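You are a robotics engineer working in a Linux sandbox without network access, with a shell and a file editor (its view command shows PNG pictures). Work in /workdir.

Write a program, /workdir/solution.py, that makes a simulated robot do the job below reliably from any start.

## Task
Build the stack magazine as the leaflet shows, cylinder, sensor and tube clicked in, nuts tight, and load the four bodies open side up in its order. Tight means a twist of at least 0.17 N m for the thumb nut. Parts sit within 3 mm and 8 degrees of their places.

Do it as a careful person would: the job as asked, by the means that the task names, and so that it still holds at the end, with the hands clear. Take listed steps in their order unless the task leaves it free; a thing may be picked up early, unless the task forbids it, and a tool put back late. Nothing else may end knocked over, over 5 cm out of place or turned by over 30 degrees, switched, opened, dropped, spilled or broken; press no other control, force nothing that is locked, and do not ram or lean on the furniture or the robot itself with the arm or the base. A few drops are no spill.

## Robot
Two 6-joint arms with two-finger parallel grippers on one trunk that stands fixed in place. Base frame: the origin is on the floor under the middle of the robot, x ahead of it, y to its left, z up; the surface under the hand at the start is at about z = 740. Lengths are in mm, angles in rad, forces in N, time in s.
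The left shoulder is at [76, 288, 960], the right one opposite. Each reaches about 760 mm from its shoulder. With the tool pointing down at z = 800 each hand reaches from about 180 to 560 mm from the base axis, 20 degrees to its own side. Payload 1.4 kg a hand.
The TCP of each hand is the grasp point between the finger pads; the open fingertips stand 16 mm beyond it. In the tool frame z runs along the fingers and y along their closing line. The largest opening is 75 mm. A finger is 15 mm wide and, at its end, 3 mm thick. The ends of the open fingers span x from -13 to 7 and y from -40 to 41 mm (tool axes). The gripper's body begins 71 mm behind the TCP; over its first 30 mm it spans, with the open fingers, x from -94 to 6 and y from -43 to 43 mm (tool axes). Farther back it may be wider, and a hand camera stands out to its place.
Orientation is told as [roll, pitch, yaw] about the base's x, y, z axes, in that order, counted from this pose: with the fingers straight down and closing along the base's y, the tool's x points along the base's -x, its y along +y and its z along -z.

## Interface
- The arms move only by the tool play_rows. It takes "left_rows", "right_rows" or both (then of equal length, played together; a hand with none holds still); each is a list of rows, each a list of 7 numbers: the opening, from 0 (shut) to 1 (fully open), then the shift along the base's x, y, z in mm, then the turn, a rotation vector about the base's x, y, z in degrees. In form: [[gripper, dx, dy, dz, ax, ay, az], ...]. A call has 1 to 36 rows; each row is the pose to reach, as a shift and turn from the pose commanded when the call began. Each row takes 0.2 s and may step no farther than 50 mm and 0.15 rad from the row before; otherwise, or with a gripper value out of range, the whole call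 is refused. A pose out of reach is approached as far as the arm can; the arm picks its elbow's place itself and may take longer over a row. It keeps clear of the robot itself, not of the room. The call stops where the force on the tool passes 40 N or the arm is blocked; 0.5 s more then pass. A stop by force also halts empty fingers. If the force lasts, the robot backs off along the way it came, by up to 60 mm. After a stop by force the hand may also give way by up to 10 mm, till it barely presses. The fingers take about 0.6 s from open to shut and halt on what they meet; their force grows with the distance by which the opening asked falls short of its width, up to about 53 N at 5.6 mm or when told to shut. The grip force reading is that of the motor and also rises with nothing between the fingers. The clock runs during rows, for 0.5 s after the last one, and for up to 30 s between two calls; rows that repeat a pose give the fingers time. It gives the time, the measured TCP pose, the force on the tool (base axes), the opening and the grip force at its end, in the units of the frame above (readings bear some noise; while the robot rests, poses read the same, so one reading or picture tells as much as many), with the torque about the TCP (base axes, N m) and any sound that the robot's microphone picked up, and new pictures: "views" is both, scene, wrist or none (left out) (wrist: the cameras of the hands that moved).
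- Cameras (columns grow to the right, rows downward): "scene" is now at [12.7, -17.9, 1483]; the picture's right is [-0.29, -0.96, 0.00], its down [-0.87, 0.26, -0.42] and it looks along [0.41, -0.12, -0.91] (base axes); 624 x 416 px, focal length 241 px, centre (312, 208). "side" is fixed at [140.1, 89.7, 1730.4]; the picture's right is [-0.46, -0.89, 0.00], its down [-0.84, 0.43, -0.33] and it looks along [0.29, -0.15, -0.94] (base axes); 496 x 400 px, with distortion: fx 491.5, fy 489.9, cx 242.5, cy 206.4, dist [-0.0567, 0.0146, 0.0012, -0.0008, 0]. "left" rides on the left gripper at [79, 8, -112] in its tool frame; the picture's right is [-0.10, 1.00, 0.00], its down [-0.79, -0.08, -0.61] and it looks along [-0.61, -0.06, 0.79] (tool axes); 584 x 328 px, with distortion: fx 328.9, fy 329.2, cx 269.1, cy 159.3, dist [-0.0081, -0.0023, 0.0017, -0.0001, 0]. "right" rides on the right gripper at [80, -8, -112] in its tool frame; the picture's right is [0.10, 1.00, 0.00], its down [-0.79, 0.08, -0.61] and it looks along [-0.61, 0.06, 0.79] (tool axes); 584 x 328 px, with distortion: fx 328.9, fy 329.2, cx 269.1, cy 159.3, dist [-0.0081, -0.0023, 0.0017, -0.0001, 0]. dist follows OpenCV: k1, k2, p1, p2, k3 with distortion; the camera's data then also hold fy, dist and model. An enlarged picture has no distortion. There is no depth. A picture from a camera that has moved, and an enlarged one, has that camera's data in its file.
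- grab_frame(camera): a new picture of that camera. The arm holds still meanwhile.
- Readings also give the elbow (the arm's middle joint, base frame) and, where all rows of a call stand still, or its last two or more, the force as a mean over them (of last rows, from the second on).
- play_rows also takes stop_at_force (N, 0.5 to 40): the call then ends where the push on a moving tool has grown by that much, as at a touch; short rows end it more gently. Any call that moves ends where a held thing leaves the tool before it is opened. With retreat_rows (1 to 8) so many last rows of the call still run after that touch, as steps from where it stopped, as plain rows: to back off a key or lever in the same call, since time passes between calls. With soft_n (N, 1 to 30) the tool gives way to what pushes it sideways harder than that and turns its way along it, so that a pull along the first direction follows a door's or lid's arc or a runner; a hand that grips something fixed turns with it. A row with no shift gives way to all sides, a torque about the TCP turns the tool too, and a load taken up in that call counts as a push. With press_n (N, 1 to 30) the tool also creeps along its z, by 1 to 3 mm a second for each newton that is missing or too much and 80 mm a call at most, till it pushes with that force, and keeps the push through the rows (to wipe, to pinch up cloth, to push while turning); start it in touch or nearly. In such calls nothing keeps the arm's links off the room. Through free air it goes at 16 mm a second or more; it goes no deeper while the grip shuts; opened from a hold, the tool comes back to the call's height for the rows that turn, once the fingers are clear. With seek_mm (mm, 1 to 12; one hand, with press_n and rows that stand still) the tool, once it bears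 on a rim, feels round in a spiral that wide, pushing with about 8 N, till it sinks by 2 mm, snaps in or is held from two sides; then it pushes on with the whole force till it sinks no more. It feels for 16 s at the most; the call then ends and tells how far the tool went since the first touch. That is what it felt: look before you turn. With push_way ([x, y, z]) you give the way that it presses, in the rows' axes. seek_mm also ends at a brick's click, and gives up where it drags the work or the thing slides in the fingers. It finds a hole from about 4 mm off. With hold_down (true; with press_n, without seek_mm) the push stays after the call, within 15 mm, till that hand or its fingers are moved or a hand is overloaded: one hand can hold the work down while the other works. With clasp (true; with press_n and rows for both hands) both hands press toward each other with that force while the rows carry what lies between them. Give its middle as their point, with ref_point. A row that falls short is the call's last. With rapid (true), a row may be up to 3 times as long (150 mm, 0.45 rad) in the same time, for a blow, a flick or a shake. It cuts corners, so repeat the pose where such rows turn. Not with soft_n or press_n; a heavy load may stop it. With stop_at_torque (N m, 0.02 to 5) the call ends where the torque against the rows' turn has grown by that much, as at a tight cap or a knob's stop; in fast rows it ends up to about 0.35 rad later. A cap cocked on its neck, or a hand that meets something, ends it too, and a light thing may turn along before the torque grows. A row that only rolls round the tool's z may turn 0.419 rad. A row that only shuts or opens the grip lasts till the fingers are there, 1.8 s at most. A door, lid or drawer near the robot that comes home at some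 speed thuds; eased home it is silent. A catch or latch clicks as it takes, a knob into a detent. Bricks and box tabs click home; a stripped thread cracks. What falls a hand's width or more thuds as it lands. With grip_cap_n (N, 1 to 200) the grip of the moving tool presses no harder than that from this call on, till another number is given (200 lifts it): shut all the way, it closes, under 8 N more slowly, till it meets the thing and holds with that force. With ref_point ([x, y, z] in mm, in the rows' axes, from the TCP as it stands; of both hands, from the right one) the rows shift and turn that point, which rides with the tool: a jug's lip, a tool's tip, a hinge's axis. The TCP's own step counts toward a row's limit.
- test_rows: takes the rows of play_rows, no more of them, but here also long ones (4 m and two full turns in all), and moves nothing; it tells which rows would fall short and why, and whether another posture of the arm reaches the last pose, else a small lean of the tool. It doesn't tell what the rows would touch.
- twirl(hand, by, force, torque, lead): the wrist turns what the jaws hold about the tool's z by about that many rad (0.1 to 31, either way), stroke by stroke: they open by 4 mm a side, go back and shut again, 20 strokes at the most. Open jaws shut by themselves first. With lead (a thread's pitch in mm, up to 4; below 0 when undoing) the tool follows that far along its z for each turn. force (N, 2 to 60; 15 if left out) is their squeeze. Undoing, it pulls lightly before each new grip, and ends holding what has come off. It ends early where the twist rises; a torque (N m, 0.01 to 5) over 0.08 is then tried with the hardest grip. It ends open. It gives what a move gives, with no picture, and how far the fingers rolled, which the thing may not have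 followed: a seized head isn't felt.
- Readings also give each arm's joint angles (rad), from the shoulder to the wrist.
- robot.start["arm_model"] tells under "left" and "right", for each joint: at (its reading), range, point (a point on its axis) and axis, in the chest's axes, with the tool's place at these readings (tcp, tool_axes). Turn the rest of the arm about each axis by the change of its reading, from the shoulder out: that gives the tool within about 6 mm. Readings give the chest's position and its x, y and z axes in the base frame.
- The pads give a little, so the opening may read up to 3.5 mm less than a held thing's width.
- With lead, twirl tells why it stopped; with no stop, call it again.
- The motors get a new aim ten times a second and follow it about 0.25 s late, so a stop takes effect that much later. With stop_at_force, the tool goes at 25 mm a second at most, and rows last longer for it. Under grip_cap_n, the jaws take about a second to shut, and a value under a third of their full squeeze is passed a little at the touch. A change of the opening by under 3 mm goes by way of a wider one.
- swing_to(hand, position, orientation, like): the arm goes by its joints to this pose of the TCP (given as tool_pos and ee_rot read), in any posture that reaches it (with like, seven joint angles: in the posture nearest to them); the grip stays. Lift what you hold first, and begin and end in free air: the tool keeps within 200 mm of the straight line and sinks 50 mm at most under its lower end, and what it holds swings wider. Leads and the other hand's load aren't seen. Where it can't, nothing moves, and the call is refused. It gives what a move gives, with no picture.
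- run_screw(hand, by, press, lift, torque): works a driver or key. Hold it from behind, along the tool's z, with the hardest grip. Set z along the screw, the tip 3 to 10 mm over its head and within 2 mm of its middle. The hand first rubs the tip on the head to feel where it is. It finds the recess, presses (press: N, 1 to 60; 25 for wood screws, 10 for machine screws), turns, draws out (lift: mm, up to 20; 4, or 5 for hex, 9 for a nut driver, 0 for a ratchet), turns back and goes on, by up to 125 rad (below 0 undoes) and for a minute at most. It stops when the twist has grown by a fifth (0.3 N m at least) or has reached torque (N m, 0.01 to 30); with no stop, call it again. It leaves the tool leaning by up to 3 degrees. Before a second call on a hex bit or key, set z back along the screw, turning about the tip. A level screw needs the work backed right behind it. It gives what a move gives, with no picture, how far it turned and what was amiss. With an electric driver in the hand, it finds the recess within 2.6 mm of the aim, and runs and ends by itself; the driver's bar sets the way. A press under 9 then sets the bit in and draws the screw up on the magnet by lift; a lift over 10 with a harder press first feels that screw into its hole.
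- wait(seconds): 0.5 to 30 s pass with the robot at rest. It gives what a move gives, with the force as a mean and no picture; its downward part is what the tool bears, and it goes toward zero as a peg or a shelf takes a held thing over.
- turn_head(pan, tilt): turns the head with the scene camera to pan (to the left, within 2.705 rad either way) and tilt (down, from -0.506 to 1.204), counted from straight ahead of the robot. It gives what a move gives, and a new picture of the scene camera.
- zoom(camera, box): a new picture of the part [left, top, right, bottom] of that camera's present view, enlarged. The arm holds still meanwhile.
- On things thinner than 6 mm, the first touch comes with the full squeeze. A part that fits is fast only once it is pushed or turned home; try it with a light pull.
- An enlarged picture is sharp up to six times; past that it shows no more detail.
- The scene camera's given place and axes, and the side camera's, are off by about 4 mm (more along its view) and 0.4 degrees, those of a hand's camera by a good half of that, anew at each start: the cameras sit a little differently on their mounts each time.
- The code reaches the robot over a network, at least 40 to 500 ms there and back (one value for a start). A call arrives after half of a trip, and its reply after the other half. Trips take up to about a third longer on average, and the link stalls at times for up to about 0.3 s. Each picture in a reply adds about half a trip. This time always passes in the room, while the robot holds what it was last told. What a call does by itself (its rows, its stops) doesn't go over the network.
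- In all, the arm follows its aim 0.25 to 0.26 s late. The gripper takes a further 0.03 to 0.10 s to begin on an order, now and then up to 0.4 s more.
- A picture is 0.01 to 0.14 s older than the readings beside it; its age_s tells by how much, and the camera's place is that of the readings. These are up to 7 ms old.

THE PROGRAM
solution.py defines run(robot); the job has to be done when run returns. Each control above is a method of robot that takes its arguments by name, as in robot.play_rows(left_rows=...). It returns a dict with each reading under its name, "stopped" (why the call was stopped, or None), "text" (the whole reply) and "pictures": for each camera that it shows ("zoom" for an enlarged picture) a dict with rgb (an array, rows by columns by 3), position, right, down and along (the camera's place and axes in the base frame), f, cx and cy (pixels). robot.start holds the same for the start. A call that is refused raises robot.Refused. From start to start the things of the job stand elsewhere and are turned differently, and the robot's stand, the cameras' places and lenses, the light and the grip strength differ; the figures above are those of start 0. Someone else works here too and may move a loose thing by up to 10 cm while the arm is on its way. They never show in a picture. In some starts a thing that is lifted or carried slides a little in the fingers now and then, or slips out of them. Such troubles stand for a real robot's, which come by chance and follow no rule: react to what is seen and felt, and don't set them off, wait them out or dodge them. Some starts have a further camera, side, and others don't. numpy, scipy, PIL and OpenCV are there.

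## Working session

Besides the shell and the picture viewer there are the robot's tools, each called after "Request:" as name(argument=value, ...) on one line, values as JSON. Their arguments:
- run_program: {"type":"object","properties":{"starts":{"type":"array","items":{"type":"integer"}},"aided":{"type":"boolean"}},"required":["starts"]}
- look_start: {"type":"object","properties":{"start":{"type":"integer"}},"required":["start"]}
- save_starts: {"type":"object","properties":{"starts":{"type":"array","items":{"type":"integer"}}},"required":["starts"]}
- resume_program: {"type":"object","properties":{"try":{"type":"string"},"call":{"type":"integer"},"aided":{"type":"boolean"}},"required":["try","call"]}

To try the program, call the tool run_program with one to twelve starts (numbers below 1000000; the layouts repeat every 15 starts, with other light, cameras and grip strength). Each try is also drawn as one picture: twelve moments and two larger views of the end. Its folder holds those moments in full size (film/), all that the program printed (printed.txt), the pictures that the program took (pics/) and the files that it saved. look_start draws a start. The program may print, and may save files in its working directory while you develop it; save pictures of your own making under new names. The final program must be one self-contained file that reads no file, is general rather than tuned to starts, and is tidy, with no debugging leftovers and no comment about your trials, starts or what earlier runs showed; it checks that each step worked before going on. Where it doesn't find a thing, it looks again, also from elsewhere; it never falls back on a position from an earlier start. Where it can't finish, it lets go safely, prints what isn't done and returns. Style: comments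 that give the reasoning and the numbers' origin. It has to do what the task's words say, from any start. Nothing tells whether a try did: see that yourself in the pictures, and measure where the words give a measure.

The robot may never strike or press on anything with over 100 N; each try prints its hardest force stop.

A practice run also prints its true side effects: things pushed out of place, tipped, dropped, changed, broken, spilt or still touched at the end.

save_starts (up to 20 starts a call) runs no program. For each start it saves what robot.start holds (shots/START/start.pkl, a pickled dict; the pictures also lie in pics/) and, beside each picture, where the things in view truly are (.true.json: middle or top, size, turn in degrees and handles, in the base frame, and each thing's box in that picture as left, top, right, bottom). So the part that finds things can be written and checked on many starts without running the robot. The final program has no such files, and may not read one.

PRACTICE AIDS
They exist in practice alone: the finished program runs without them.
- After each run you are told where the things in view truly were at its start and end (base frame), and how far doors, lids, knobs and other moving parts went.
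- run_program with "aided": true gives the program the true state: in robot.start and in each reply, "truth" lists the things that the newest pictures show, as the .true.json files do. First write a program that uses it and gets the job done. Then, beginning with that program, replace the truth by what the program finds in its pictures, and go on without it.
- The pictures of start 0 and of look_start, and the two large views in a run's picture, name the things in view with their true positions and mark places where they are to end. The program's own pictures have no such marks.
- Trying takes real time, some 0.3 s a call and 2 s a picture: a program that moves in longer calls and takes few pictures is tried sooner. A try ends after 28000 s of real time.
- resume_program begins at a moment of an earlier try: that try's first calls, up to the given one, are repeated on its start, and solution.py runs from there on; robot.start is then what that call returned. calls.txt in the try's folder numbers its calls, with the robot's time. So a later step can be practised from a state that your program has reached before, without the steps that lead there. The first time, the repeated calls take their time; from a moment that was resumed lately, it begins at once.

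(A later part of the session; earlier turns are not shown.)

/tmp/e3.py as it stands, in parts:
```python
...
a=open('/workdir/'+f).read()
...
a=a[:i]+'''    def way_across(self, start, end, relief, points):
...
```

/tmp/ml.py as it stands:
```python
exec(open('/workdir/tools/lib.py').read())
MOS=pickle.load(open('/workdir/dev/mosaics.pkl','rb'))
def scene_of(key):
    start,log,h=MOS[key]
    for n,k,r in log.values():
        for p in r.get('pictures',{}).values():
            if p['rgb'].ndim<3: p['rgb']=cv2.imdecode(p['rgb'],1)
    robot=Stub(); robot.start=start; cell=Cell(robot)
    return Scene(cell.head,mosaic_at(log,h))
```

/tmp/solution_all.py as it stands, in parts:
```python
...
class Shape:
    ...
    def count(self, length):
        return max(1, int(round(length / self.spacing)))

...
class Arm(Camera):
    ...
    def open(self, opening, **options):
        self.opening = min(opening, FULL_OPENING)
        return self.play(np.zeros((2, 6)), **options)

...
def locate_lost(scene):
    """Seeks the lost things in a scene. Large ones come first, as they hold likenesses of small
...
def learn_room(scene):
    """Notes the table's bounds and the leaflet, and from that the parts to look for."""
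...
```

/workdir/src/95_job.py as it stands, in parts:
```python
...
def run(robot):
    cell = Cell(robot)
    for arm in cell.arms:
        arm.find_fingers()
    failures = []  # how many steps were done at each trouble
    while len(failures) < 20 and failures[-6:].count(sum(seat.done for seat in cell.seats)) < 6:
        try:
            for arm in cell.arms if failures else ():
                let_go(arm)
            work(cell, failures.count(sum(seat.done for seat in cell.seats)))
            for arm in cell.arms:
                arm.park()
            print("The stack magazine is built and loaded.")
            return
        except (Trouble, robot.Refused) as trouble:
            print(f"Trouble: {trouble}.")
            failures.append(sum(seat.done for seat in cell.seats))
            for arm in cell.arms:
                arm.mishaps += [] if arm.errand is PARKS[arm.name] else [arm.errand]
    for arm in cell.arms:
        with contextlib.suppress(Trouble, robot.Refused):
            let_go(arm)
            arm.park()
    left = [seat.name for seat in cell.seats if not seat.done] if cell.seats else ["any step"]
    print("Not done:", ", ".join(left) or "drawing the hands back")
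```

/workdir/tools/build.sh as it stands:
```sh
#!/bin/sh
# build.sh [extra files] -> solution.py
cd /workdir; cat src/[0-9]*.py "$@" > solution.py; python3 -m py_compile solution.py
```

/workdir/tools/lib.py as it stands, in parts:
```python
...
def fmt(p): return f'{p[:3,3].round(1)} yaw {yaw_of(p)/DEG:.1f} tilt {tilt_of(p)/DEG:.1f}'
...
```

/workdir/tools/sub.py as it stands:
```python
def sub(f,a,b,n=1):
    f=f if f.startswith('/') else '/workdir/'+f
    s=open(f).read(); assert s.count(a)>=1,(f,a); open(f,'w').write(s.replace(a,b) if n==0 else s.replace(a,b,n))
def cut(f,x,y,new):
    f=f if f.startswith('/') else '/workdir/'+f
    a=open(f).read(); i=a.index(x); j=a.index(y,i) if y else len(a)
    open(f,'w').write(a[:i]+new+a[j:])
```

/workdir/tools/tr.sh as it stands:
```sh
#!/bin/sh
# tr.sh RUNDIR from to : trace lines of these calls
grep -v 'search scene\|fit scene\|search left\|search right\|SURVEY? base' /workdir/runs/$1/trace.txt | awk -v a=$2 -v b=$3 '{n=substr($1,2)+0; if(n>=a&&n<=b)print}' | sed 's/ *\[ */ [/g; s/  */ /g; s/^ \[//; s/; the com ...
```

```bash
cd /workdir; export OMP_NUM_THREADS=1; cat > /tmp/e.py <<'E'
exec(open('/workdir/tools/sub.py').read())
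sub('src/95_job.py','len(failures) < 20 and failures[-6:].count(sum(seat.done for seat in cell.seats)) < 6','len(failures) < 30 and failures.count(sum(seat.done for seat in cell.seats)) < 9')
E
python3 /tmp/e.py; cat > /tmp/c84.py <<'E'
exec(open('/tmp/ml.py').read())
import json,time
for key in ('052_start84:3',):
    t0=time.time(); scene=scene_of(key); cell=scene.camera.cell
    learn_room(scene); print(cell.table_front,cell.wall,[s.name for s in cell.seats[7:]],fmt(cell.easel[0][1]))
    for t in cell.things: t.lost=True; t.suspect=False
    locate_lost(scene)
    for t in cell.things: print(t.name,t.lost,'' if t.lost else fmt(t.place))
    print(time.time()-t0)
    cv2.imwrite('/tmp/a.png',cv2.resize(scene.view.rgb.astype('u1')[...,::-1],None,fx=.6,fy=.6))
E
python3 /tmp/c84.py; grep -i "truly" -A3 runs/052_start84/printed.txt | cut -c1-1500; python3 -c "
import pickle;d=pickle.load(open('/workdir/dev/mosaics.pkl','rb'));print(list(d))"
```

```text
348 498 ['purple body', 'yellow body', 'teal body', 'purple body'] [779.1 -17.9 740. ] yaw -94.0 tilt 0.0
base False [640.8  48.4 740. ] yaw -85.0 tilt 0.0
pusher True 
cylinder False [634.  265.6 740. ] yaw -9.1 tilt 0.0
sensor False [548.3 245.5 740. ] yaw 29.0 tilt 0.0
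bridge False [438.5  22.6 740. ] yaw 46.1 tilt 0.0
nut False [ 478.7 -156.6  740. ] yaw 7.4 tilt 0.0
nut False [ 386.9 -219.   740. ] yaw 0.0 tilt 0.0
tube False [ 599.  -146.8  740. ] yaw -1.5 tilt 0.0
purple body False [ 520. -218.  740.] yaw -12.0 tilt 0.0
yellow body False [ 683.1 -159.8  740. ] yaw -7.4 tilt 0.0
teal body False [ 422.9 -124.2  740. ] yaw 8.0 tilt 0.0
purple body False [ 448.1 -350.9  740. ] yaw 4.0 tilt 0.0
20.743805170059204
['032_start45:3', '032_start46:3', '032_start47:3', '032_start48:3', '032_start49:3', '032_start50:3', '032_start51:3', '032_start52:3', '032_start53:3', '032_start55:3', '032_start56:3', '032_start57:3', '039_start58:3', '039_start59:3', '039_start60:3', '039_start61:3', '039_start62:3', '039_start63:3', '039_start64:3', '039_start65:3', '039_start66:3', '039_start67:3', '039_start68:3', '039_start69:3', '045_start70:3', '045_start71:3', '045_start72:3', '045_start73:3', '045_start74:3', '045_start75:3', '045_start76:3', '045_start77:3', '045_start78:3', '045_start79:3', '045_start80:3', '045_start81:3', '052_start82:3', '052_start83:3', '052_start84:3', '052_start84:13', '052_start84:23', '052_start85:3', '052_start86:3', '052_start87:3', '052_start88:3', '052_start89:3', '052_start90:3', '052_start91:3', '052_start92:3', '052_start93:3']
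```

View /tmp/a.png

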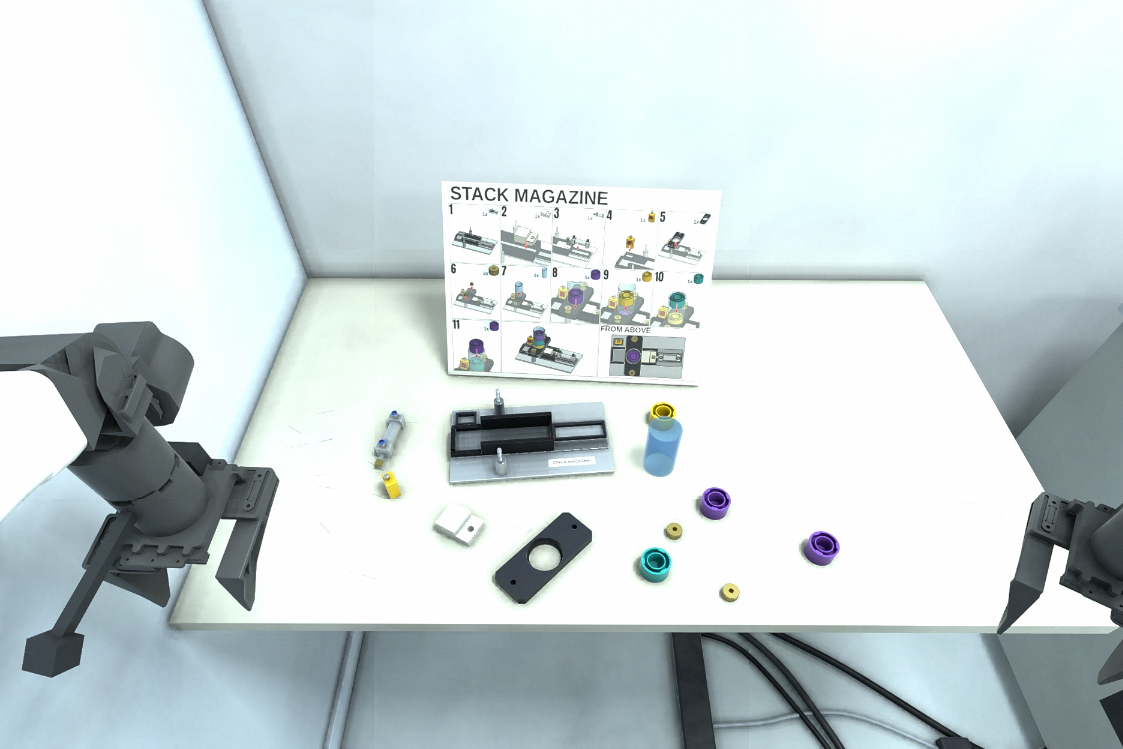

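```bash
cd /workdir; cp -r src /tmp/src_0420; tools/build.sh dev/shim.py dev/trace.py; python3 -c "import ast;ast.parse(open('solution.py').read())"; cat dev/trace.py | head -60
```

```text
class Enough(BaseException): pass
def _wrap(name,before=None,after=None,owner=None):
    old=getattr(owner,name) if owner else globals()[name]
    def new(*a,**k):
        s=before and before(*a,**k)
        r=old(*a,**k)
        if after: after(r,s,*a,**k)
        return r
    setattr(owner,name,new) if owner else globals().__setitem__(name,new)
def _d(m): return f"{m.thing.name}:{m.arm.name[0]} lean {tilt_of(m.thing.place@m.hold@pose(axes=DOWN))/DEG:.0f}/{tilt_of(m.goal@m.hold@pose(axes=DOWN))/DEG:.0f} w{m.width} cost {m.cost:.1f} from {m.thing.place[:2,3].round()} to {m.goal[:2,3].round()} {yaw_of(m.goal)/DEG:.0f}"
def _now(arm,seat): return stepf(pose(axes=seat[:3,:3])@inv(arm.cell.base.place@seat)@arm.tool@arm.grip@pose(axes=seat[:3,:3].T))
def _fit(f,s,cam,views,thing,*a,**k):
    if thing.host and thing.name.endswith('body'): pass
    elif f.support<0.6 or cam.name!='scene' and norm(pose_step(inv(f.guess)@f.place)[:3])>4: say(f'    fit {cam.name} {thing.name} sup {f.support:.2f} innov {stepf(inv(f.guess)@f.place)}')
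_wrap('fit',after=_fit,owner=Camera)
_wrap('find_fingers',after=lambda r,s,arm:say('fingers',r,stepf(inv(arm.given_mount)@arm.mount)),owner=Arm)
_wrap('look_at_held',after=lambda f,s,arm,v,d=1:(f.support<0.6 or d==0 or gap(arm.mount@f.place,arm.taken)[0]>3) and say(f'    held {arm.held.name} d{d} sup {f.support:.2f} {stepf(arm.mount@f.place@inv(arm.taken))} w {arm.width}'),owner=Arm)
_wrap('miss_of',after=lambda h,s,arm,place:say('    at',_now(arm,place),'F',arm.reply[arm.name+'_wrist_force']))
_wrap('line_up',lambda arm,*a:arm.cell.robot.n,lambda r,n,arm,base,seat,*a:say('    lined in',arm.cell.robot.n-n,_now(arm,seat)))
_wrap('turn_nut',after=lambda t,s,arm,nut,turns,**o:(arm.reply['stopped'] or not o) and say(f'    nut h {nut.seat[2,3]:.2f} rows {len(turns)} twist {t} {(arm.reply["stopped"] or "")[:30]}'))
_wrap('search',after=lambda r,s,scene,thing,rest:r[0]>0.55 and say(f'  search {scene.camera.name} {thing.name} {r[0]:.2f}',fmt(r[1])))
_wrap('learn_room',after=lambda r,s,scene:say('room',CELL[0].table_front,CELL[0].wall,fmt(CELL[0].easel[0][1]),[x.name[0] for x in CELL[0].seats[7:]]))
_wrap('plan_step',lambda cell,seat:checkpoint(cell,'plan '+seat.name),lambda r,s,cell,seat:say('=====' if r[1] else '-- stop',_d(r[0])))
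_wrap('plan_drag',lambda cell:checkpoint(cell,'plan drag'),lambda r,s,cell:say('-- drag',r and _d(r),'base',fmt(cell.base.place),tfmt(true_of(cell,cell.base))))
_wrap('plan_aside',after=lambda r,s,*a:say('-- aside',_d(r)))
_wrap('take',lambda arm,*a:arm.cell.robot.n,lambda r,n,arm,thing,*a:say('  took',thing.name,'in',arm.cell.robot.n-n,'w',arm.width,'gf',arm.reply[arm.name+'_gripper_force']))
_wrap('seated',after=lambda r,s,arm,thing,*a:thing.name!='nut' and say('  seated',stepf(inv(thing.seat)@r[0]),f'{r[1]:.2f}',tfmt(true_of(arm.cell,thing))))
_wrap('find_window',lambda c,t:t.place,lambda r,p,c,t:say('  window',stepf(inv(p)@t.place)))
_wrap('let_go',lambda arm:checkpoint(arm.cell,'let go') if arm.name=='left' else 0)
_wrap('confirm_top',lambda cell:checkpoint(cell,'confirm body'))
_wrap('centre_lowest',lambda cell:checkpoint(cell,'centre'))
_wrap('find_body',after=lambda r,s,arm,body,*a:say('  body',f'{r[0]:.2f}',r[1],'base',fmt(body.host.place),tfmt(true_of(arm.cell,body))))
_wrap('lift_out',lambda arm,seat,h:say('  lift out',arm.held.name,arm.width,tfmt(true_of(arm.cell,arm.held))),lambda r,s,arm,seat,h:say('  out',[tfmt(t) for t in arm.cell.robot.truth or [] if 'body' in t['name'] or 'stack' in t['name']]))
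_wrap('plan_turn',lambda cell,t:checkpoint(cell,'turn'),lambda r,s,cell,t:say('-- turn',_d(r),'tilt',round(tilt_of(t.place)/DEG),'->',round(tilt_of(r.goal)/DEG),tfmt(true_of(cell,t))))
_wrap('put',lambda arm,g:arm.held,lambda r,t,arm,g:say('  put',fmt(t.place),tfmt(true_of(arm.cell,t))))
_wrap('poke',after=lambda r,s,cell:say('  poke',r[0].name,stepf(r[1])))
_wrap('tighten',lambda arm,yaws,nut:checkpoint(arm.cell,'tighten'))
_wrap('inspect',after=lambda r,s,cell,t:say('  inspect',t.name,'LOST'*t.lost,fmt(t.place),tfmt(true_of(cell,t))))
_wrap('set_aside',lambda arm:say('  set aside',arm.held.name))
_wrap('reach_nut',after=lambda r,s,cell,nut,h:say('  nut arm',r[0].name,[len(arc_round(a,nut)) for a in cell.arms]))
_wrap('push_to_stop',after=lambda r,s,arm:say('    pushed to',stepf(inv(arm.cell.base.place)@arm.tool@arm.grip),arm.reply[arm.name+'_wrist_force']))
_wrap('ease',after=lambda r,s,arm:say('    eased',arm.reply[arm.name+'_wrist_force']),owner=Arm)
_trouble=Trouble.__init__
def _tr(self,msg):
    _trouble(self,msg); say('!!!!! TROUBLE',msg,'<',' '.join(f.name for f in traceback.extract_stack()[-6:-1]))
Trouble.__init__=_tr
_Cell=Cell.__init__
def _ci(self,robot):
    CELL[:]=[self]
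    if not RESUME: _Cell(self,robot)
    if RESUME:
        old,_=restore(robot); self.jammed=False; self.__dict__.update(old.__dict__)
        for c in self.arms+[self.head]: c.cell=self
        if 'fixtures' in self.__dict__: self.easel=self.__dict__.pop('fixtures')[:1]
        for s,n in zip(self.seats,seats_for(['purple','yellow','teal','purple'])): s.spins,s.holds,s.costs=n.spins,n.holds,n.costs
        Arm.find_fingers=lambda arm:True
Cell.__init__=_ci
_survey=survey
def survey(cell,*a,**k):
    if RESUME and not hasattr(survey,'once'): survey.once=1; return
```

Request:
run_program(starts=[84,94,95,96,97,98,99,100,101,102,103,104])

```text
start 84: the program ran to its end; ended at 1566 s after 501 calls; force stops 0; side effects: none; picture: runs/054_start84/film.png
truly, at the start (base frame, mm): magazine base middle [633.0, 49.0, 771.0], turned -85.0 degrees; pusher block middle [480.0, 141.0, 751.0], turned -119.0 degrees; tube bridge middle [432.0, 22.0, 747.0], turned -134.0 degrees; wide-bore cylinder body middle [514.0, -218.0, 752.0], turned -138.0 degrees; wide-bore cylinder body middle [677.0, -159.0, 752.0], turned 76.0 degrees; wide-bore cylinder body middle [417.0, -124.0, 752.0], turned -90.0 degrees; wide-bore cylinder body middle [443.0, -351.0, 752.0], turned 81.0 degrees; feed cylinder middle [626.0, 265.0, 756.0], turned -9.0 degrees; light sensor middle [541.0, 245.0, 761.0], turned 28.0 degrees; thumb nut middle [381.0, -219.0, 746.0], turned -29.0 degrees; thumb nut middle [472.0, -156.0, 746.0], turned -3.0 degrees; stack tube middle [592.0, -146.0, 782.0], turned 140.0 degrees
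truly, at the end (base frame, mm): magazine base middle [446.0, 133.0, 771.0], turned -81.0 degrees; pusher block middle [447.0, 129.0, 763.0], turned -81.0 degrees; tube bridge middle [439.0, 177.0, 785.0], turned -81.0 degrees; wide-bore cylinder body middle [439.0, 176.0, 839.0], turned 111.0 degrees; wide-bore cylinder body middle [438.0, 178.0, 789.0], turned -17.0 degrees; wide-bore cylinder body middle [440.0, 177.0, 814.0], turned 161.0 degrees; wide-bore cylinder body middle [440.0, 178.0, 764.0], turned 106.0 degrees; feed cylinder middle [456.0, 69.0, 774.0], turned -81.0 degrees; light sensor middle [477.0, 237.0, 769.0], turned -81.0 degrees; thumb nut middle [497.0, 186.0, 798.0], turned -4.0 degrees; thumb nut middle [382.0, 168.0, 798.0], turned 69.0 degrees; stack tube middle [439.0, 177.0, 824.0], turned 174.0 degrees
Trouble: the pusher isn't where it was expected.
Trouble: the teal body isn't where it was expected.
The stack magazine is built and loaded.
calls 501 t 1565.8

start 94: the program ran to its end; ended at 1787 s after 579 calls; force stops 0; side effects: none; picture: runs/054_start94/film.png
truly, at the start (base frame, mm): magazine base middle [571.0, -11.0, 771.0], turned -99.0 degrees; pusher block middle [719.0, 284.0, 751.0], turned -75.0 degrees; tube bridge middle [427.0, 42.0, 747.0], turned 10.0 degrees; wide-bore cylinder body middle [426.0, -154.0, 752.0], turned 1.0 degrees; wide-bore cylinder body middle [369.0, -83.0, 752.0], turned 146.0 degrees; wide-bore cylinder body middle [667.0, -191.0, 752.0], turned 147.0 degrees; wide-bore cylinder body middle [423.0, -225.0, 752.0], turned 133.0 degrees; feed cylinder middle [494.0, 232.0, 756.0], turned 174.0 degrees; light sensor middle [681.0, 152.0, 761.0], turned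 77.0 degrees; thumb nut middle [430.0, -101.0, 746.0], turned 86.0 degrees; thumb nut middle [449.0, 308.0, 746.0], turned 156.0 degrees; stack tube middle [534.0, -330.0, 782.0], turned 79.0 degrees
truly, at the end (base frame, mm): magazine base middle [457.0, 69.0, 771.0], turned -78.0 degrees; pusher block middle [458.0, 65.0, 763.0], turned -78.0 degrees; tube bridge middle [447.0, 113.0, 785.0], turned 103.0 degrees; wide-bore cylinder body middle [447.0, 112.0, 764.0], turned 30.0 degrees; wide-bore cylinder body middle [447.0, 112.0, 789.0], turned 21.0 degrees; wide-bore cylinder body middle [447.0, 112.0, 814.0], turned 73.0 degrees; wide-bore cylinder body middle [447.0, 112.0, 839.0], turned 107.0 degrees; feed cylinder middle [471.0, 6.0, 775.0], turned -77.0 degrees; light sensor middle [481.0, 175.0, 769.0], turned -77.0 degrees; thumb nut middle [504.0, 125.0, 798.0], turned 14.0 degrees; thumb nut middle [391.0, 101.0, 798.0], turned 80.0 degrees; stack tube middle [447.0, 113.0, 824.0], turned -11.0 degrees
Trouble: the cylinder doesn't go in.
Trouble: the bridge has slipped out of the fingers.
The stack magazine is built and loaded.
calls 579 t 1787.3

start 95: the program ran to its end; ended at 1355 s after 421 calls; force stops 0; side effects: none; picture: runs/054_start95/film.png
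truly, at the start (base frame, mm): magazine base middle [515.0, 18.0, 771.0], turned -88.0 degrees; pusher block middle [347.0, 268.0, 751.0], turned 59.0 degrees; tube bridge middle [309.0, 27.0, 747.0], turned -11.0 degrees; wide-bore cylinder body middle [505.0, -369.0, 752.0], turned 139.0 degrees; wide-bore cylinder body middle [329.0, -386.0, 752.0], turned 41.0 degrees; wide-bore cylinder body middle [424.0, -153.0, 752.0], turned -69.0 degrees; wide-bore cylinder body middle [505.0, -266.0, 752.0], turned 11.0 degrees; feed cylinder middle [603.0, 260.0, 756.0], turned 95.0 degrees; light sensor middle [288.0, 151.0, 761.0], turned -16.0 degrees; thumb nut middle [381.0, -265.0, 746.0], turned 63.0 degrees; thumb nut middle [395.0, 64.0, 746.0], turned -142.0 degrees; stack tube middle [322.0, -105.0, 782.0], turned -15.0 degrees
truly, at the end (base frame, mm): magazine base middle [421.0, -1.0, 771.0], turned -45.0 degrees; pusher block middle [425.0, -4.0, 763.0], turned -45.0 degrees; tube bridge middle [389.0, 30.0, 785.0], turned -45.0 degrees; wide-bore cylinder body middle [390.0, 30.0, 839.0], turned 36.0 degrees; wide-bore cylinder body middle [390.0, 30.0, 789.0], turned -110.0 degrees; wide-bore cylinder body middle [390.0, 29.0, 814.0], turned -39.0 degrees; wide-bore cylinder body middle [388.0, 30.0, 764.0], turned 48.0 degrees; feed cylinder middle [467.0, -47.0, 774.0], turned -45.0 degrees; light sensor middle [384.0, 100.0, 769.0], turned -44.0 degrees; thumb nut middle [348.0, -11.0, 798.0], turned -77.0 degrees; thumb nut middle [430.0, 71.0, 798.0], turned 171.0 degrees; stack tube middle [389.0, 30.0, 824.0], turned -1.0 degrees
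Trouble: the pusher isn't where it was expected.
Trouble: the cylinder has slipped out of the fingers.
The stack magazine is built and loaded.
calls 421 t 1355.1

start 96: the program ran to its end; ended at 1325 s after 418 calls; force stops 0; side effects: none; picture: runs/054_start96/film.png
truly, at the start (base frame, mm): magazine base middle [608.0, -7.0, 771.0], turned -89.0 degrees; pusher block middle [503.0, 174.0, 751.0], turned 61.0 degrees; tube bridge middle [412.0, 28.0, 747.0], turned -46.0 degrees; wide-bore cylinder body middle [464.0, -165.0, 752.0], turned -47.0 degrees; wide-bore cylinder body middle [486.0, -371.0, 752.0], turned -115.0 degrees; wide-bore cylinder body middle [508.0, -291.0, 752.0], turned 143.0 degrees; wide-bore cylinder body middle [545.0, -210.0, 752.0], turned -161.0 degrees; feed cylinder middle [527.0, 351.0, 756.0], turned -8.0 degrees; light sensor middle [621.0, 155.0, 761.0], turned -16.0 degrees; thumb nut middle [396.0, -246.0, 746.0], turned -49.0 degrees; thumb nut middle [577.0, -295.0, 746.0], turned -159.0 degrees; stack tube middle [672.0, -229.0, 782.0], turned 50.0 degrees
truly, at the end (base frame, mm): magazine base middle [445.0, 65.0, 771.0], turned -82.0 degrees; pusher block middle [446.0, 61.0, 763.0], turned -82.0 degrees; tube bridge middle [440.0, 109.0, 785.0], turned 98.0 degrees; wide-bore cylinder body middle [440.0, 107.0, 764.0], turned -60.0 degrees; wide-bore cylinder body middle [439.0, 108.0, 789.0], turned 11.0 degrees; wide-bore cylinder body middle [441.0, 110.0, 814.0], turned -163.0 degrees; wide-bore cylinder body middle [440.0, 108.0, 839.0], turned -130.0 degrees; feed cylinder middle [454.0, 1.0, 774.0], turned -82.0 degrees; light sensor middle [477.0, 169.0, 769.0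], turned -82.0 degrees; thumb nut middle [497.0, 118.0, 798.0], turned 99.0 degrees; thumb nut middle [382.0, 102.0, 798.0], turned -140.0 degrees; stack tube middle [440.0, 109.0, 824.0], turned 88.0 degrees
The stack magazine is built and loaded.
calls 418 t 1325.3

start 97: the program ran to its end; ended at 1509 s after 471 calls; force stops 0; side effects: none; picture: runs/054_start97/film.png
truly, at the start (base frame, mm): magazine base middle [472.0, -5.0, 771.0], turned -84.0 degrees; pusher block middle [337.0, 282.0, 751.0], turned 82.0 degrees; tube bridge middle [281.0, 45.0, 747.0], turned -49.0 degrees; wide-bore cylinder body middle [422.0, -245.0, 752.0], turned 74.0 degrees; wide-bore cylinder body middle [532.0, -193.0, 752.0], turned 179.0 degrees; wide-bore cylinder body middle [447.0, -178.0, 752.0], turned -72.0 degrees; wide-bore cylinder body middle [650.0, -271.0, 752.0], turned -1.0 degrees; feed cylinder middle [401.0, 197.0, 756.0], turned 84.0 degrees; light sensor middle [313.0, 196.0, 761.0], turned -105.0 degrees; thumb nut middle [566.0, -360.0, 746.0], turned 115.0 degrees; thumb nut middle [347.0, -146.0, 746.0], turned -7.0 degrees; stack tube middle [270.0, -157.0, 782.0], turned 9.0 degrees; magazine leaflet middle [709.0, 17.0, 873.0], turned -92.0 degrees
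truly, at the end (base frame, mm): magazine base middle [385.0, -9.0, 771.0], turned -59.0 degrees; pusher block middle [388.0, -13.0, 763.0], turned -59.0 degrees; tube bridge middle [363.0, 29.0, 785.0], turned -59.0 degrees; wide-bore cylinder body middle [363.0, 28.0, 764.0], turned 160.0 degrees; wide-bore cylinder body middle [363.0, 28.0, 789.0], turned -174.0 degrees; wide-bore cylinder body middle [363.0, 29.0, 814.0], turned -66.0 degrees; wide-bore cylinder body middle [363.0, 30.0, 839.0], turned 38.0 degrees; feed cylinder middle [419.0, -64.0, 774.0], turned -59.0 degrees; light sensor middle [374.0, 98.0, 769.0], turned -59.0 degrees; thumb nut middle [313.0, -1.0, 798.0], turned 57.0 degrees; thumb nut middle [412.0, 59.0, 798.0], turned 75.0 degrees; stack tube middle [363.0, 29.0, 824.0], turned -161.0 degrees
Trouble: the purple body hasn't dropped to its place.
The stack magazine is built and loaded.
calls 471 t 1508.9

start 98: the program ran to its end; ended at 475 s after 180 calls; force stops 0; side effects: none; picture: runs/054_start98/film.png
truly, at the start (base frame, mm): magazine base middle [531.0, -1.0, 771.0], turned -96.0 degrees; pusher block middle [555.0, 301.0, 751.0], turned 76.0 degrees; tube bridge middle [378.0, 60.0, 747.0], turned -6.0 degrees; wide-bore cylinder body middle [546.0, -245.0, 752.0], turned -42.0 degrees; wide-bore cylinder body middle [353.0, -229.0, 752.0], turned -151.0 degrees; wide-bore cylinder body middle [587.0, -354.0, 752.0], turned 146.0 degrees; wide-bore cylinder body middle [440.0, -381.0, 752.0], turned -162.0 degrees; feed cylinder middle [407.0, 188.0, 756.0], turned 19.0 degrees; light sensor middle [296.0, 232.0, 761.0], turned -31.0 degrees; thumb nut middle [275.0, 9.0, 746.0],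 turned -63.0 degrees; thumb nut middle [360.0, -409.0, 746.0], turned 133.0 degrees; stack tube middle [455.0, -224.0, 782.0], turned 7.0 degrees
truly, at the end (base frame, mm): magazine base middle [426.0, -40.0, 771.0], turned -43.0 degrees; pusher block middle [429.0, -43.0, 763.0], turned -43.0 degrees; tube bridge middle [339.0, 389.0, 747.0], turned 80.0 degrees; wide-bore cylinder body middle [546.0, -245.0, 752.0], turned -42.0 degrees; wide-bore cylinder body middle [353.0, -229.0, 752.0], turned -151.0 degrees; wide-bore cylinder body middle [587.0, -354.0, 752.0], turned 146.0 degrees; wide-bore cylinder body middle [440.0, -381.0, 752.0], turned -162.0 degrees; feed cylinder middle [473.0, -84.0, 774.0], turned -43.0 degrees; light sensor middle [386.0, 60.0, 769.0], turned -43.0 degrees; thumb nut middle [275.0, 9.0, 746.0], turned -63.0 degrees; thumb nut middle [360.0, -409.0, 746.0], turned 133.0 degrees; stack tube middle [455.0, -224.0, 782.0], turned 7.0 degrees
Trouble: the bridge isn't where it was expected.
Trouble: the bridge is out of reach.
Trouble: the bridge is out of reach.
Trouble: the bridge is out of reach.
Trouble: the bridge is out of reach.
Trouble: the bridge is out of reach.
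Trouble: the bridge is out of reach.
Trouble: the bridge is out of reach.
Trouble: the bridge is out of reach.
Not done: bridge, nut, nut, tube, purple body, yellow body, teal body, purple body
calls 180 t 473.7

start 99: the program ran to its end; ended at 1539 s after 480 calls; force stops 0; side effects: none; picture: runs/054_start99/film.png
truly, at the start (base frame, mm): magazine base middle [633.0, 49.0, 771.0], turned -85.0 degrees; pusher block middle [480.0, 141.0, 751.0], turned -119.0 degrees; tube bridge middle [432.0, 22.0, 747.0], turned -134.0 degrees; wide-bore cylinder body middle [514.0, -218.0, 752.0], turned -138.0 degrees; wide-bore cylinder body middle [677.0, -159.0, 752.0], turned 76.0 degrees; wide-bore cylinder body middle [417.0, -124.0, 752.0], turned -90.0 degrees; wide-bore cylinder body middle [443.0, -351.0, 752.0], turned 81.0 degrees; feed cylinder middle [626.0, 265.0, 756.0], turned -9.0 degrees; light sensor middle [541.0, 245.0, 761.0], turned 28.0 degrees; thumb nut middle [381.0, -219.0, 746.0], turned -29.0 degrees; thumb nut middle [472.0, -156.0, 746.0], turned -3.0 degrees; stack tube middle [592.0, -146.0, 782.0], turned 140.0 degrees
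truly, at the end (base frame, mm): magazine base middle [467.0, -24.0, 771.0], turned -7.0 degrees; pusher block middle [471.0, -25.0, 763.0], turned -7.0 degrees; tube bridge middle [422.0, -18.0, 785.0], turned 173.0 degrees; wide-bore cylinder body middle [423.0, -18.0, 839.0], turned -108.0 degrees; wide-bore cylinder body middle [422.0, -18.0, 789.0], turned 49.0 degrees; wide-bore cylinder body middle [423.0, -18.0, 814.0], turned 179.0 degrees; wide-bore cylinder body middle [423.0, -17.0, 764.0], turned -65.0 degrees; feed cylinder middle [531.0, -32.0, 774.0], turned -7.0 degrees; light sensor middle [375.0, 34.0, 769.0], turned -7.0 degrees; thumb nut middle [430.0, 39.0, 798.0], turned 151.0 degrees; thumb nut middle [415.0, -76.0, 798.0], turned -35.0 degrees; stack tube middle [422.0, -18.0, 824.0], turned -29.0 degrees
Trouble: the purple body hasn't dropped to its place.
The stack magazine is built and loaded.
calls 480 t 1539.0

start 100: the program ran to its end; ended at 1473 s after 403 calls; force stops 0; side effects: none; picture: runs/054_start100/film.png
truly, at the start (base frame, mm): magazine base middle [505.0, 43.0, 771.0], turned -87.0 degrees; pusher block middle [327.0, 236.0, 751.0], turned 49.0 degrees; tube bridge middle [330.0, 114.0, 747.0], turned -120.0 degrees; wide-bore cylinder body middle [472.0, -156.0, 752.0], turned -154.0 degrees; wide-bore cylinder body middle [372.0, 6.0, 752.0], turned -113.0 degrees; wide-bore cylinder body middle [398.0, -154.0, 752.0], turned 5.0 degrees; wide-bore cylinder body middle [586.0, -264.0, 752.0], turned 53.0 degrees; feed cylinder middle [566.0, 324.0, 756.0], turned -171.0 degrees; light sensor middle [464.0, 239.0, 761.0], turned -150.0 degrees; thumb nut middle [389.0, 202.0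, 746.0], turned 66.0 degrees; thumb nut middle [371.0, -347.0, 746.0], turned -19.0 degrees; stack tube middle [277.0, -14.0, 782.0], turned -116.0 degrees
truly, at the end (base frame, mm): magazine base middle [436.0, 12.0, 771.0], turned -59.0 degrees; pusher block middle [439.0, 9.0, 763.0], turned -60.0 degrees; tube bridge middle [414.0, 51.0, 785.0], turned -59.0 degrees; wide-bore cylinder body middle [413.0, 50.0, 764.0], turned -85.0 degrees; wide-bore cylinder body middle [414.0, 51.0, 789.0], turned -130.0 degrees; wide-bore cylinder body middle [414.0, 50.0, 814.0], turned -1.0 degrees; wide-bore cylinder body middle [414.0, 51.0, 839.0], turned 93.0 degrees; feed cylinder middle [469.0, -43.0, 774.0], turned -60.0 degrees; light sensor middle [426.0, 120.0, 769.0], turned -59.0 degrees; thumb nut middle [463.0, 80.0, 798.0], turned 169.0 degrees; thumb nut middle [363.0, 21.0, 798.0], turned -23.0 degrees; stack tube middle [414.0, 51.0, 824.0], turned 13.0 degrees
Trouble: the purple body isn't where it was expected.
The stack magazine is built and loaded.
calls 403 t 1472.3

start 101: the program ran to its end; ended at 1782 s after 544 calls; force stops 0; side effects: none; picture: runs/054_start101/film.png
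truly, at the start (base frame, mm): magazine base middle [576.0, 112.0, 771.0], turned 89.0 degrees; pusher block middle [433.0, 271.0, 751.0], turned -25.0 degrees; tube bridge middle [402.0, 169.0, 747.0], turned 73.0 degrees; wide-bore cylinder body middle [439.0, 31.0, 752.0], turned 3.0 degrees; wide-bore cylinder body middle [432.0, -57.0, 752.0], turned -60.0 degrees; wide-bore cylinder body middle [515.0, -72.0, 752.0], turned -75.0 degrees; wide-bore cylinder body middle [348.0, -129.0, 752.0], turned 114.0 degrees; feed cylinder middle [616.0, 367.0, 756.0], turned 6.0 degrees; light sensor middle [561.0, 282.0, 761.0], turned -176.0 degrees; thumb nut middle [457.0, -260.0, 746.0], turned 172.0 degrees; thumb nut middle [614.0, -106.0, 746.0], turned 93.0 degrees; stack tube middle [463.0, -316.0, 782.0], turned 79.0 degrees
truly, at the end (base frame, mm): magazine base middle [440.0, 32.0, 771.0], turned 36.0 degrees; pusher block middle [443.0, 36.0, 763.0], turned 36.0 degrees; tube bridge middle [404.0, 5.0, 785.0], turned 35.0 degrees; wide-bore cylinder body middle [405.0, 7.0, 764.0], turned 137.0 degrees; wide-bore cylinder body middle [404.0, 6.0, 789.0], turned 25.0 degrees; wide-bore cylinder body middle [404.0, 6.0, 814.0], turned -62.0 degrees; wide-bore cylinder body middle [405.0, 5.0, 839.0], turned -21.0 degrees; feed cylinder middle [493.0, 70.0, 774.0], turned 36.0 degrees; light sensor middle [334.0, 13.0, 769.0], turned 36.0 degrees; thumb nut middle [370.0, 53.0, 798.0], turned 159.0 degrees; thumb nut middle [438.0, -41.0, 798.0], turned -52.0 degrees; stack tube middle [404.0, 5.0, 824.0], turned -59.0 degrees
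Trouble: the bridge isn't where it was expected.
Trouble: the nut isn't where it was expected.
Trouble: the nut isn't where it was expected.
Trouble: the nut isn't where it was expected.
Trouble: the nut isn't where it was expected.
The stack magazine is built and loaded.
calls 544 t 1781.5

start 102: the program did not end by itself; ended at 109 s after 29 calls; force stops 0; side effects: none; picture: runs/054_start102/film.png
truly, at the start (base frame, mm): magazine base middle [483.0, 30.0, 771.0], turned -85.0 degrees; pusher block middle [423.0, 243.0, 751.0], turned 59.0 degrees; tube bridge middle [338.0, 41.0, 747.0], turned -1.0 degrees; wide-bore cylinder body middle [431.0, -196.0, 752.0], turned -133.0 degrees; wide-bore cylinder body middle [383.0, -368.0, 752.0], turned -110.0 degrees; wide-bore cylinder body middle [497.0, -297.0, 752.0], turned -51.0 degrees; wide-bore cylinder body middle [347.0, -207.0, 752.0], turned 20.0 degrees; feed cylinder middle [597.0, -8.0, 756.0], turned -87.0 degrees; light sensor middle [297.0, -66.0, 761.0], turned 60.0 degrees; thumb nut middle [270.0, 43.0, 746.0], turned 175.0 degrees; thumb nut middle [363.0, -293.0, 746.0], turned -108.0 degrees; stack tube middle [580.0, -178.0, 782.0], turned -159.0 degrees
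truly, at the end (base frame, mm): magazine base middle [483.0, 30.0, 771.0], turned -85.0 degrees; pusher block middle [423.0, 243.0, 751.0], turned 59.0 degrees; tube bridge middle [319.0, 299.0, 747.0], turned 160.0 degrees; wide-bore cylinder body middle [431.0, -196.0, 752.0], turned -133.0 degrees; wide-bore cylinder body middle [383.0, -368.0, 752.0], turned -110.0 degrees; wide-bore cylinder body middle [497.0, -297.0, 752.0], turned -51.0 degrees; wide-bore cylinder body middle [347.0, -207.0, 752.0], turned 20.0 degrees; feed cylinder middle [597.0, -8.0, 756.0], turned -87.0 degrees; light sensor middle [297.0, -66.0, 761.0], turned 60.0 degrees; thumb nut middle [270.0, 43.0, 746.0], turned 175.0 degrees; thumb nut middle [363.0, -293.0, 746.0], turned -108.0 degrees; stack tube middle [580.0, -178.0, 782.0], turned -159.0 degrees

start 103: the program ran to its end; ended at 1320 s after 405 calls; force stops 0; side effects: none; picture: runs/054_start103/film.png
truly, at the start (base frame, mm): magazine base middle [575.0, 40.0, 771.0], turned 95.0 degrees; pusher block middle [372.0, 194.0, 751.0], turned 26.0 degrees; tube bridge middle [359.0, 57.0, 747.0], turned 11.0 degrees; wide-bore cylinder body middle [650.0, -253.0, 752.0], turned 105.0 degrees; wide-bore cylinder body middle [355.0, -243.0, 752.0], turned 176.0 degrees; wide-bore cylinder body middle [388.0, -312.0, 752.0], turned -61.0 degrees; wide-bore cylinder body middle [566.0, -208.0, 752.0], turned -11.0 degrees; feed cylinder middle [442.0, 174.0, 756.0], turned -95.0 degrees; light sensor middle [450.0, -87.0, 761.0], turned -177.0 degrees; thumb nut middle [451.0, -253.0, 746.0], turned 40.0 degrees; thumb nut middle [444.0, 38.0, 746.0], turned -43.0 degrees; stack tube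 middle [381.0, -124.0, 782.0], turned -101.0 degrees
truly, at the end (base frame, mm): magazine base middle [418.0, 4.0, 771.0], turned 65.0 degrees; pusher block middle [421.0, 7.0, 763.0], turned 65.0 degrees; tube bridge middle [399.0, -36.0, 785.0], turned -115.0 degrees; wide-bore cylinder body middle [400.0, -37.0, 839.0], turned 170.0 degrees; wide-bore cylinder body middle [399.0, -36.0, 789.0], turned 163.0 degrees; wide-bore cylinder body middle [399.0, -37.0, 814.0], turned -55.0 degrees; wide-bore cylinder body middle [399.0, -36.0, 764.0], turned -10.0 degrees; feed cylinder middle [446.0, 62.0, 774.0], turned 65.0 degrees; light sensor middle [335.0, -65.0, 769.0], turned 64.0 degrees; thumb nut middle [347.0, -12.0, 798.0], turned 14.0 degrees; thumb nut middle [452.0, -61.0, 798.0], turned 146.0 degrees; stack tube middle [399.0, -36.0, 824.0], turned -105.0 degrees
The stack magazine is built and loaded.
calls 405 t 1320.0

start 104: the program ran to its end; ended at 1453 s after 428 calls; force stops 0; side effects: none; picture: runs/054_start104/film.png
truly, at the start (base frame, mm): magazine base middle [468.0, 61.0, 771.0], turned 96.0 degrees; pusher block middle [364.0, 253.0, 751.0], turned -7.0 degrees; tube bridge middle [312.0, 88.0, 747.0], turned -26.0 degrees; wide-bore cylinder body middle [462.0, -210.0, 752.0], turned 32.0 degrees; wide-bore cylinder body middle [306.0, -192.0, 752.0], turned -154.0 degrees; wide-bore cylinder body middle [384.0, -217.0, 752.0], turned 58.0 degrees; wide-bore cylinder body middle [333.0, -364.0, 752.0], turned 59.0 degrees; feed cylinder middle [476.0, 217.0, 756.0], turned 1.0 degrees; light sensor middle [335.0, -75.0, 761.0], turned -115.0 degrees; thumb nut middle [302.0, -22.0, 746.0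], turned -25.0 degrees; thumb nut middle [298.0, -280.0, 746.0], turned -85.0 degrees; stack tube middle [506.0, -120.0, 782.0], turned 54.0 degrees
truly, at the end (base frame, mm): magazine base middle [390.0, 32.0, 771.0], turned 68.0 degrees; pusher block middle [393.0, 35.0, 763.0], turned 69.0 degrees; tube bridge middle [373.0, -10.0, 785.0], turned -111.0 degrees; wide-bore cylinder body middle [373.0, -10.0, 839.0], turned -121.0 degrees; wide-bore cylinder body middle [373.0, -10.0, 789.0], turned -168.0 degrees; wide-bore cylinder body middle [373.0, -10.0, 814.0], turned 52.0 degrees; wide-bore cylinder body middle [375.0, -10.0, 764.0], turned 151.0 degrees; feed cylinder middle [414.0, 92.0, 774.0], turned 68.0 degrees; light sensor middle [311.0, -42.0, 769.0], turned 68.0 degrees; thumb nut middle [320.0, 11.0, 798.0], turned -51.0 degrees; thumb nut middle [428.0, -32.0, 798.0], turned -47.0 degrees; stack tube middle [373.0, -10.0, 824.0], turned 97.0 degrees
Trouble: the purple body hasn't dropped to its place.
The stack magazine is built and loaded.
calls 428 t 1452.8
```

```bash
cd /workdir; cat runs/054_start102/printed.txt | tail -20; cat runs/054_start102/calls.txt | tail -5; ls -la --time-style=full-iso runs/054_start102 runs/054_start101/film.png runs/054_start103/film.png; tail -12 runs/054_start102/trace.txt | cut -c1-200; tools/tr.sh 054_start98 0 200 170 | grep -v "^[0-9]* [0-9]*s\] \(at\|eased\|lined\|held\)" | head -50
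```

```text
25 103.0 s play_rows
26 103.3 s zoom
27 105.6 s play_rows
28 107.0 s play_rows
29 108.7 s play_rows
-rw-r--r-- 1 agent agent 1229404 1970-01-01 00:00:00.000000000 +0000 runs/054_start101/film.png
-rw-r--r-- 1 agent agent 1214571 1970-01-01 00:00:00.000000000 +0000 runs/054_start103/film.png

runs/054_start102:
total 1384
drwxr-xr-x   4 agent agent    4096 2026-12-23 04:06:52.252325643 +0000 .
drwxr-xr-x 124 agent agent    4096 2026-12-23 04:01:36.708339813 +0000 ..
-rw-r--r--   1 agent agent     517 1970-01-01 00:00:00.000000000 +0000 calls.txt
drwxr-xr-x   2 agent agent    4096 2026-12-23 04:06:52.244325643 +0000 film
-rw-r--r--   1 agent agent 1252843 1970-01-01 00:00:00.000000000 +0000 film.png
drwxr-xr-x   2 agent agent    4096 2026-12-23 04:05:47.195292120 +0000 pics
-rw-r--r--   1 agent agent       0 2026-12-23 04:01:34.364339919 +0000 printed.txt
-rw-r--r--   1 agent agent  142897 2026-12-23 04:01:33.916519071 +0000 solution.py
0 0s] fingers True [2.7 1.4 -1.6] [-0. 0.1 -0. ]
0 0s] fingers True [0.5 3. 0.5] [-0.1 0.1 0.2]
12 7s] room 242 448 [681.6 -66.1 740. ] yaw -100.2 tilt 0.0 ['p', 'y', 't', 'p']
13 29s] fit left base sup 0.92 innov [3.9 -4.9 -1.1] [-0.1 -0.6 -3.4]
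19 63s] -- drag base:l lean 5/5 w16 cost 11.3 from [531. 0.] to [432. -32.] -34 base [531.5 0.4 740. ] yaw -95.3 tilt 0.0 
19 63s] -- aside bridge:l lean 0/0 w56 cost 3.8 from [378. 61.] to [392. 330.] 80
24 92s] took bridge in 5 w 55.8 gf 53.9
29 102s] put [392.9 329.2 740. ] yaw 80.1 tilt 0.0 
29 102s] -- drag base:l lean 5/5 w16 cost 7.4 from [531. -0.] to [432. -32.] -34 base [531.4 -0.1 740. ] yaw -95.3 tilt 0.0 
34 130s] took base in 5 w 15.7 gf 54.1
38 141s] fit left base sup 0.98 innov [14.9 -14.9 1.2] [0. -0.2 -18.8]
38 141s] -- drag base:r lean 0/0 w16 cost 6.4 from [474. -19.] to [431. -39.] -38 base [474.2 -18.8 740. ] yaw -69.3 tilt 0.0 
43 174s] took base in 5 w 15.7 gf 54.0
47 184s] fit right base sup 0.94 innov [2.9 -3.6 0.6] [0. -0.1 -4.9]
47 184s] -- drag None base [427.6 -39.1 740. ] yaw -42.5 tilt 0.0 
47 184s] ===== pusher:l lean 10/10 w33 cost 0.9 from [553. 304.] to [429. -41.] -43
53 217s] took pusher in 6 w 31.8 gf 54.6
62 242s] pushed to [3.9 -0.1 12.4] [0.2 0.1 -0.2] [-2.8, 2.4, 2.8]
64 246s] seated [-0.3 0.9 0.7] [0.1 -0.2 0.1] 0.99 
64 246s] ===== cylinder:l lean 20/20 w22 cost 1.8 from [406. 189.] to [474. -83.] -43
69 261s] took cylinder in 5 w 21.3 gf 53.7
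76 283s] ~ snap 
79 288s] seated [-0.7 0. 0.5] [-0.3 0.8 0. ] 0.82 
80 292s] window [0.1 -0. 0. ] [0. 0. 0.3]
80 292s] ===== sensor:l lean 0/0 w24 cost 0.3 from [295. 232.] to [385. 60.] -42
83 301s] took sensor in 3 w 23.0 gf 54.2
89 317s] ~ snap 
92 322s] seated [-0.1 -0.2 0.2] [-0. 0.2 -0.4] 0.89 
92 322s] ===== bridge:l lean 0/0 w56 cost 0.3 from [393. 330.] to [394. -9.] -43
93 326s] fit left bridge sup 0.05 innov [2. 2. -0.7] [0.1 -0. 0.1]
93 326s] fit left bridge sup 0.05 innov [9.6 -14.8 1.2] [-0.1 -0. -3.7]
93 326s] !!!!! TROUBLE the bridge isn't where it was expected < work fill new take sight
107 342s] fit left bridge sup 1.00 innov [-0.4 -8.8 -0.2] [0.1 0. 0.1]
107 342s] inspect bridge [336.2 390.1 740. ] yaw 79.8 tilt 0.0 
107 342s] -- drag None base [428.2 -39.1 740. ] yaw -42.6 tilt 0.0 
107 342s] !!!!! TROUBLE the bridge is out of reach < run work fill new plan_step
120 360s] -- drag None base [427.6 -39.4 740. ] yaw -42.7 tilt 0.0 
120 360s] !!!!! TROUBLE the bridge is out of reach < run work fill new plan_step
130 380s] -- drag None base [427.9 -39.3 740. ] yaw -42.6 tilt 0.0 
130 380s] !!!!! TROUBLE the bridge is out of reach < run work fill new plan_step
140 398s] -- drag None base [428.2 -39.3 740. ] yaw -42.7 tilt 0.0 
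140 398s] !!!!! TROUBLE the bridge is out of reach < run work fill new plan_step
150 416s] -- drag None base [427.5 -39.4 740. ] yaw -42.7 tilt 0.0 
150 416s] !!!!! TROUBLE the bridge is out of reach < run work fill new plan_step
160 438s] -- drag None base [427.9 -39.5 740. ] yaw -42.7 tilt 0.0 
160 438s] !!!!! TROUBLE the bridge is out of reach < run work fill new plan_step
170 456s] -- drag None base [428.5 -39.4 740. ] yaw -42.7 tilt 0.0 
170 456s] !!!!! TROUBLE the bridge is out of reach < run work fill new plan_step
180 474s] -- drag None base [427.8 -39.7 740. ] yaw -42.7 tilt 0.0 
180 474s] !!!!! TROUBLE the bridge is out of reach < run work fill new plan_steptail: cannot open 'runs/054_start102/trace.txt' for reading: No such file or directory
```

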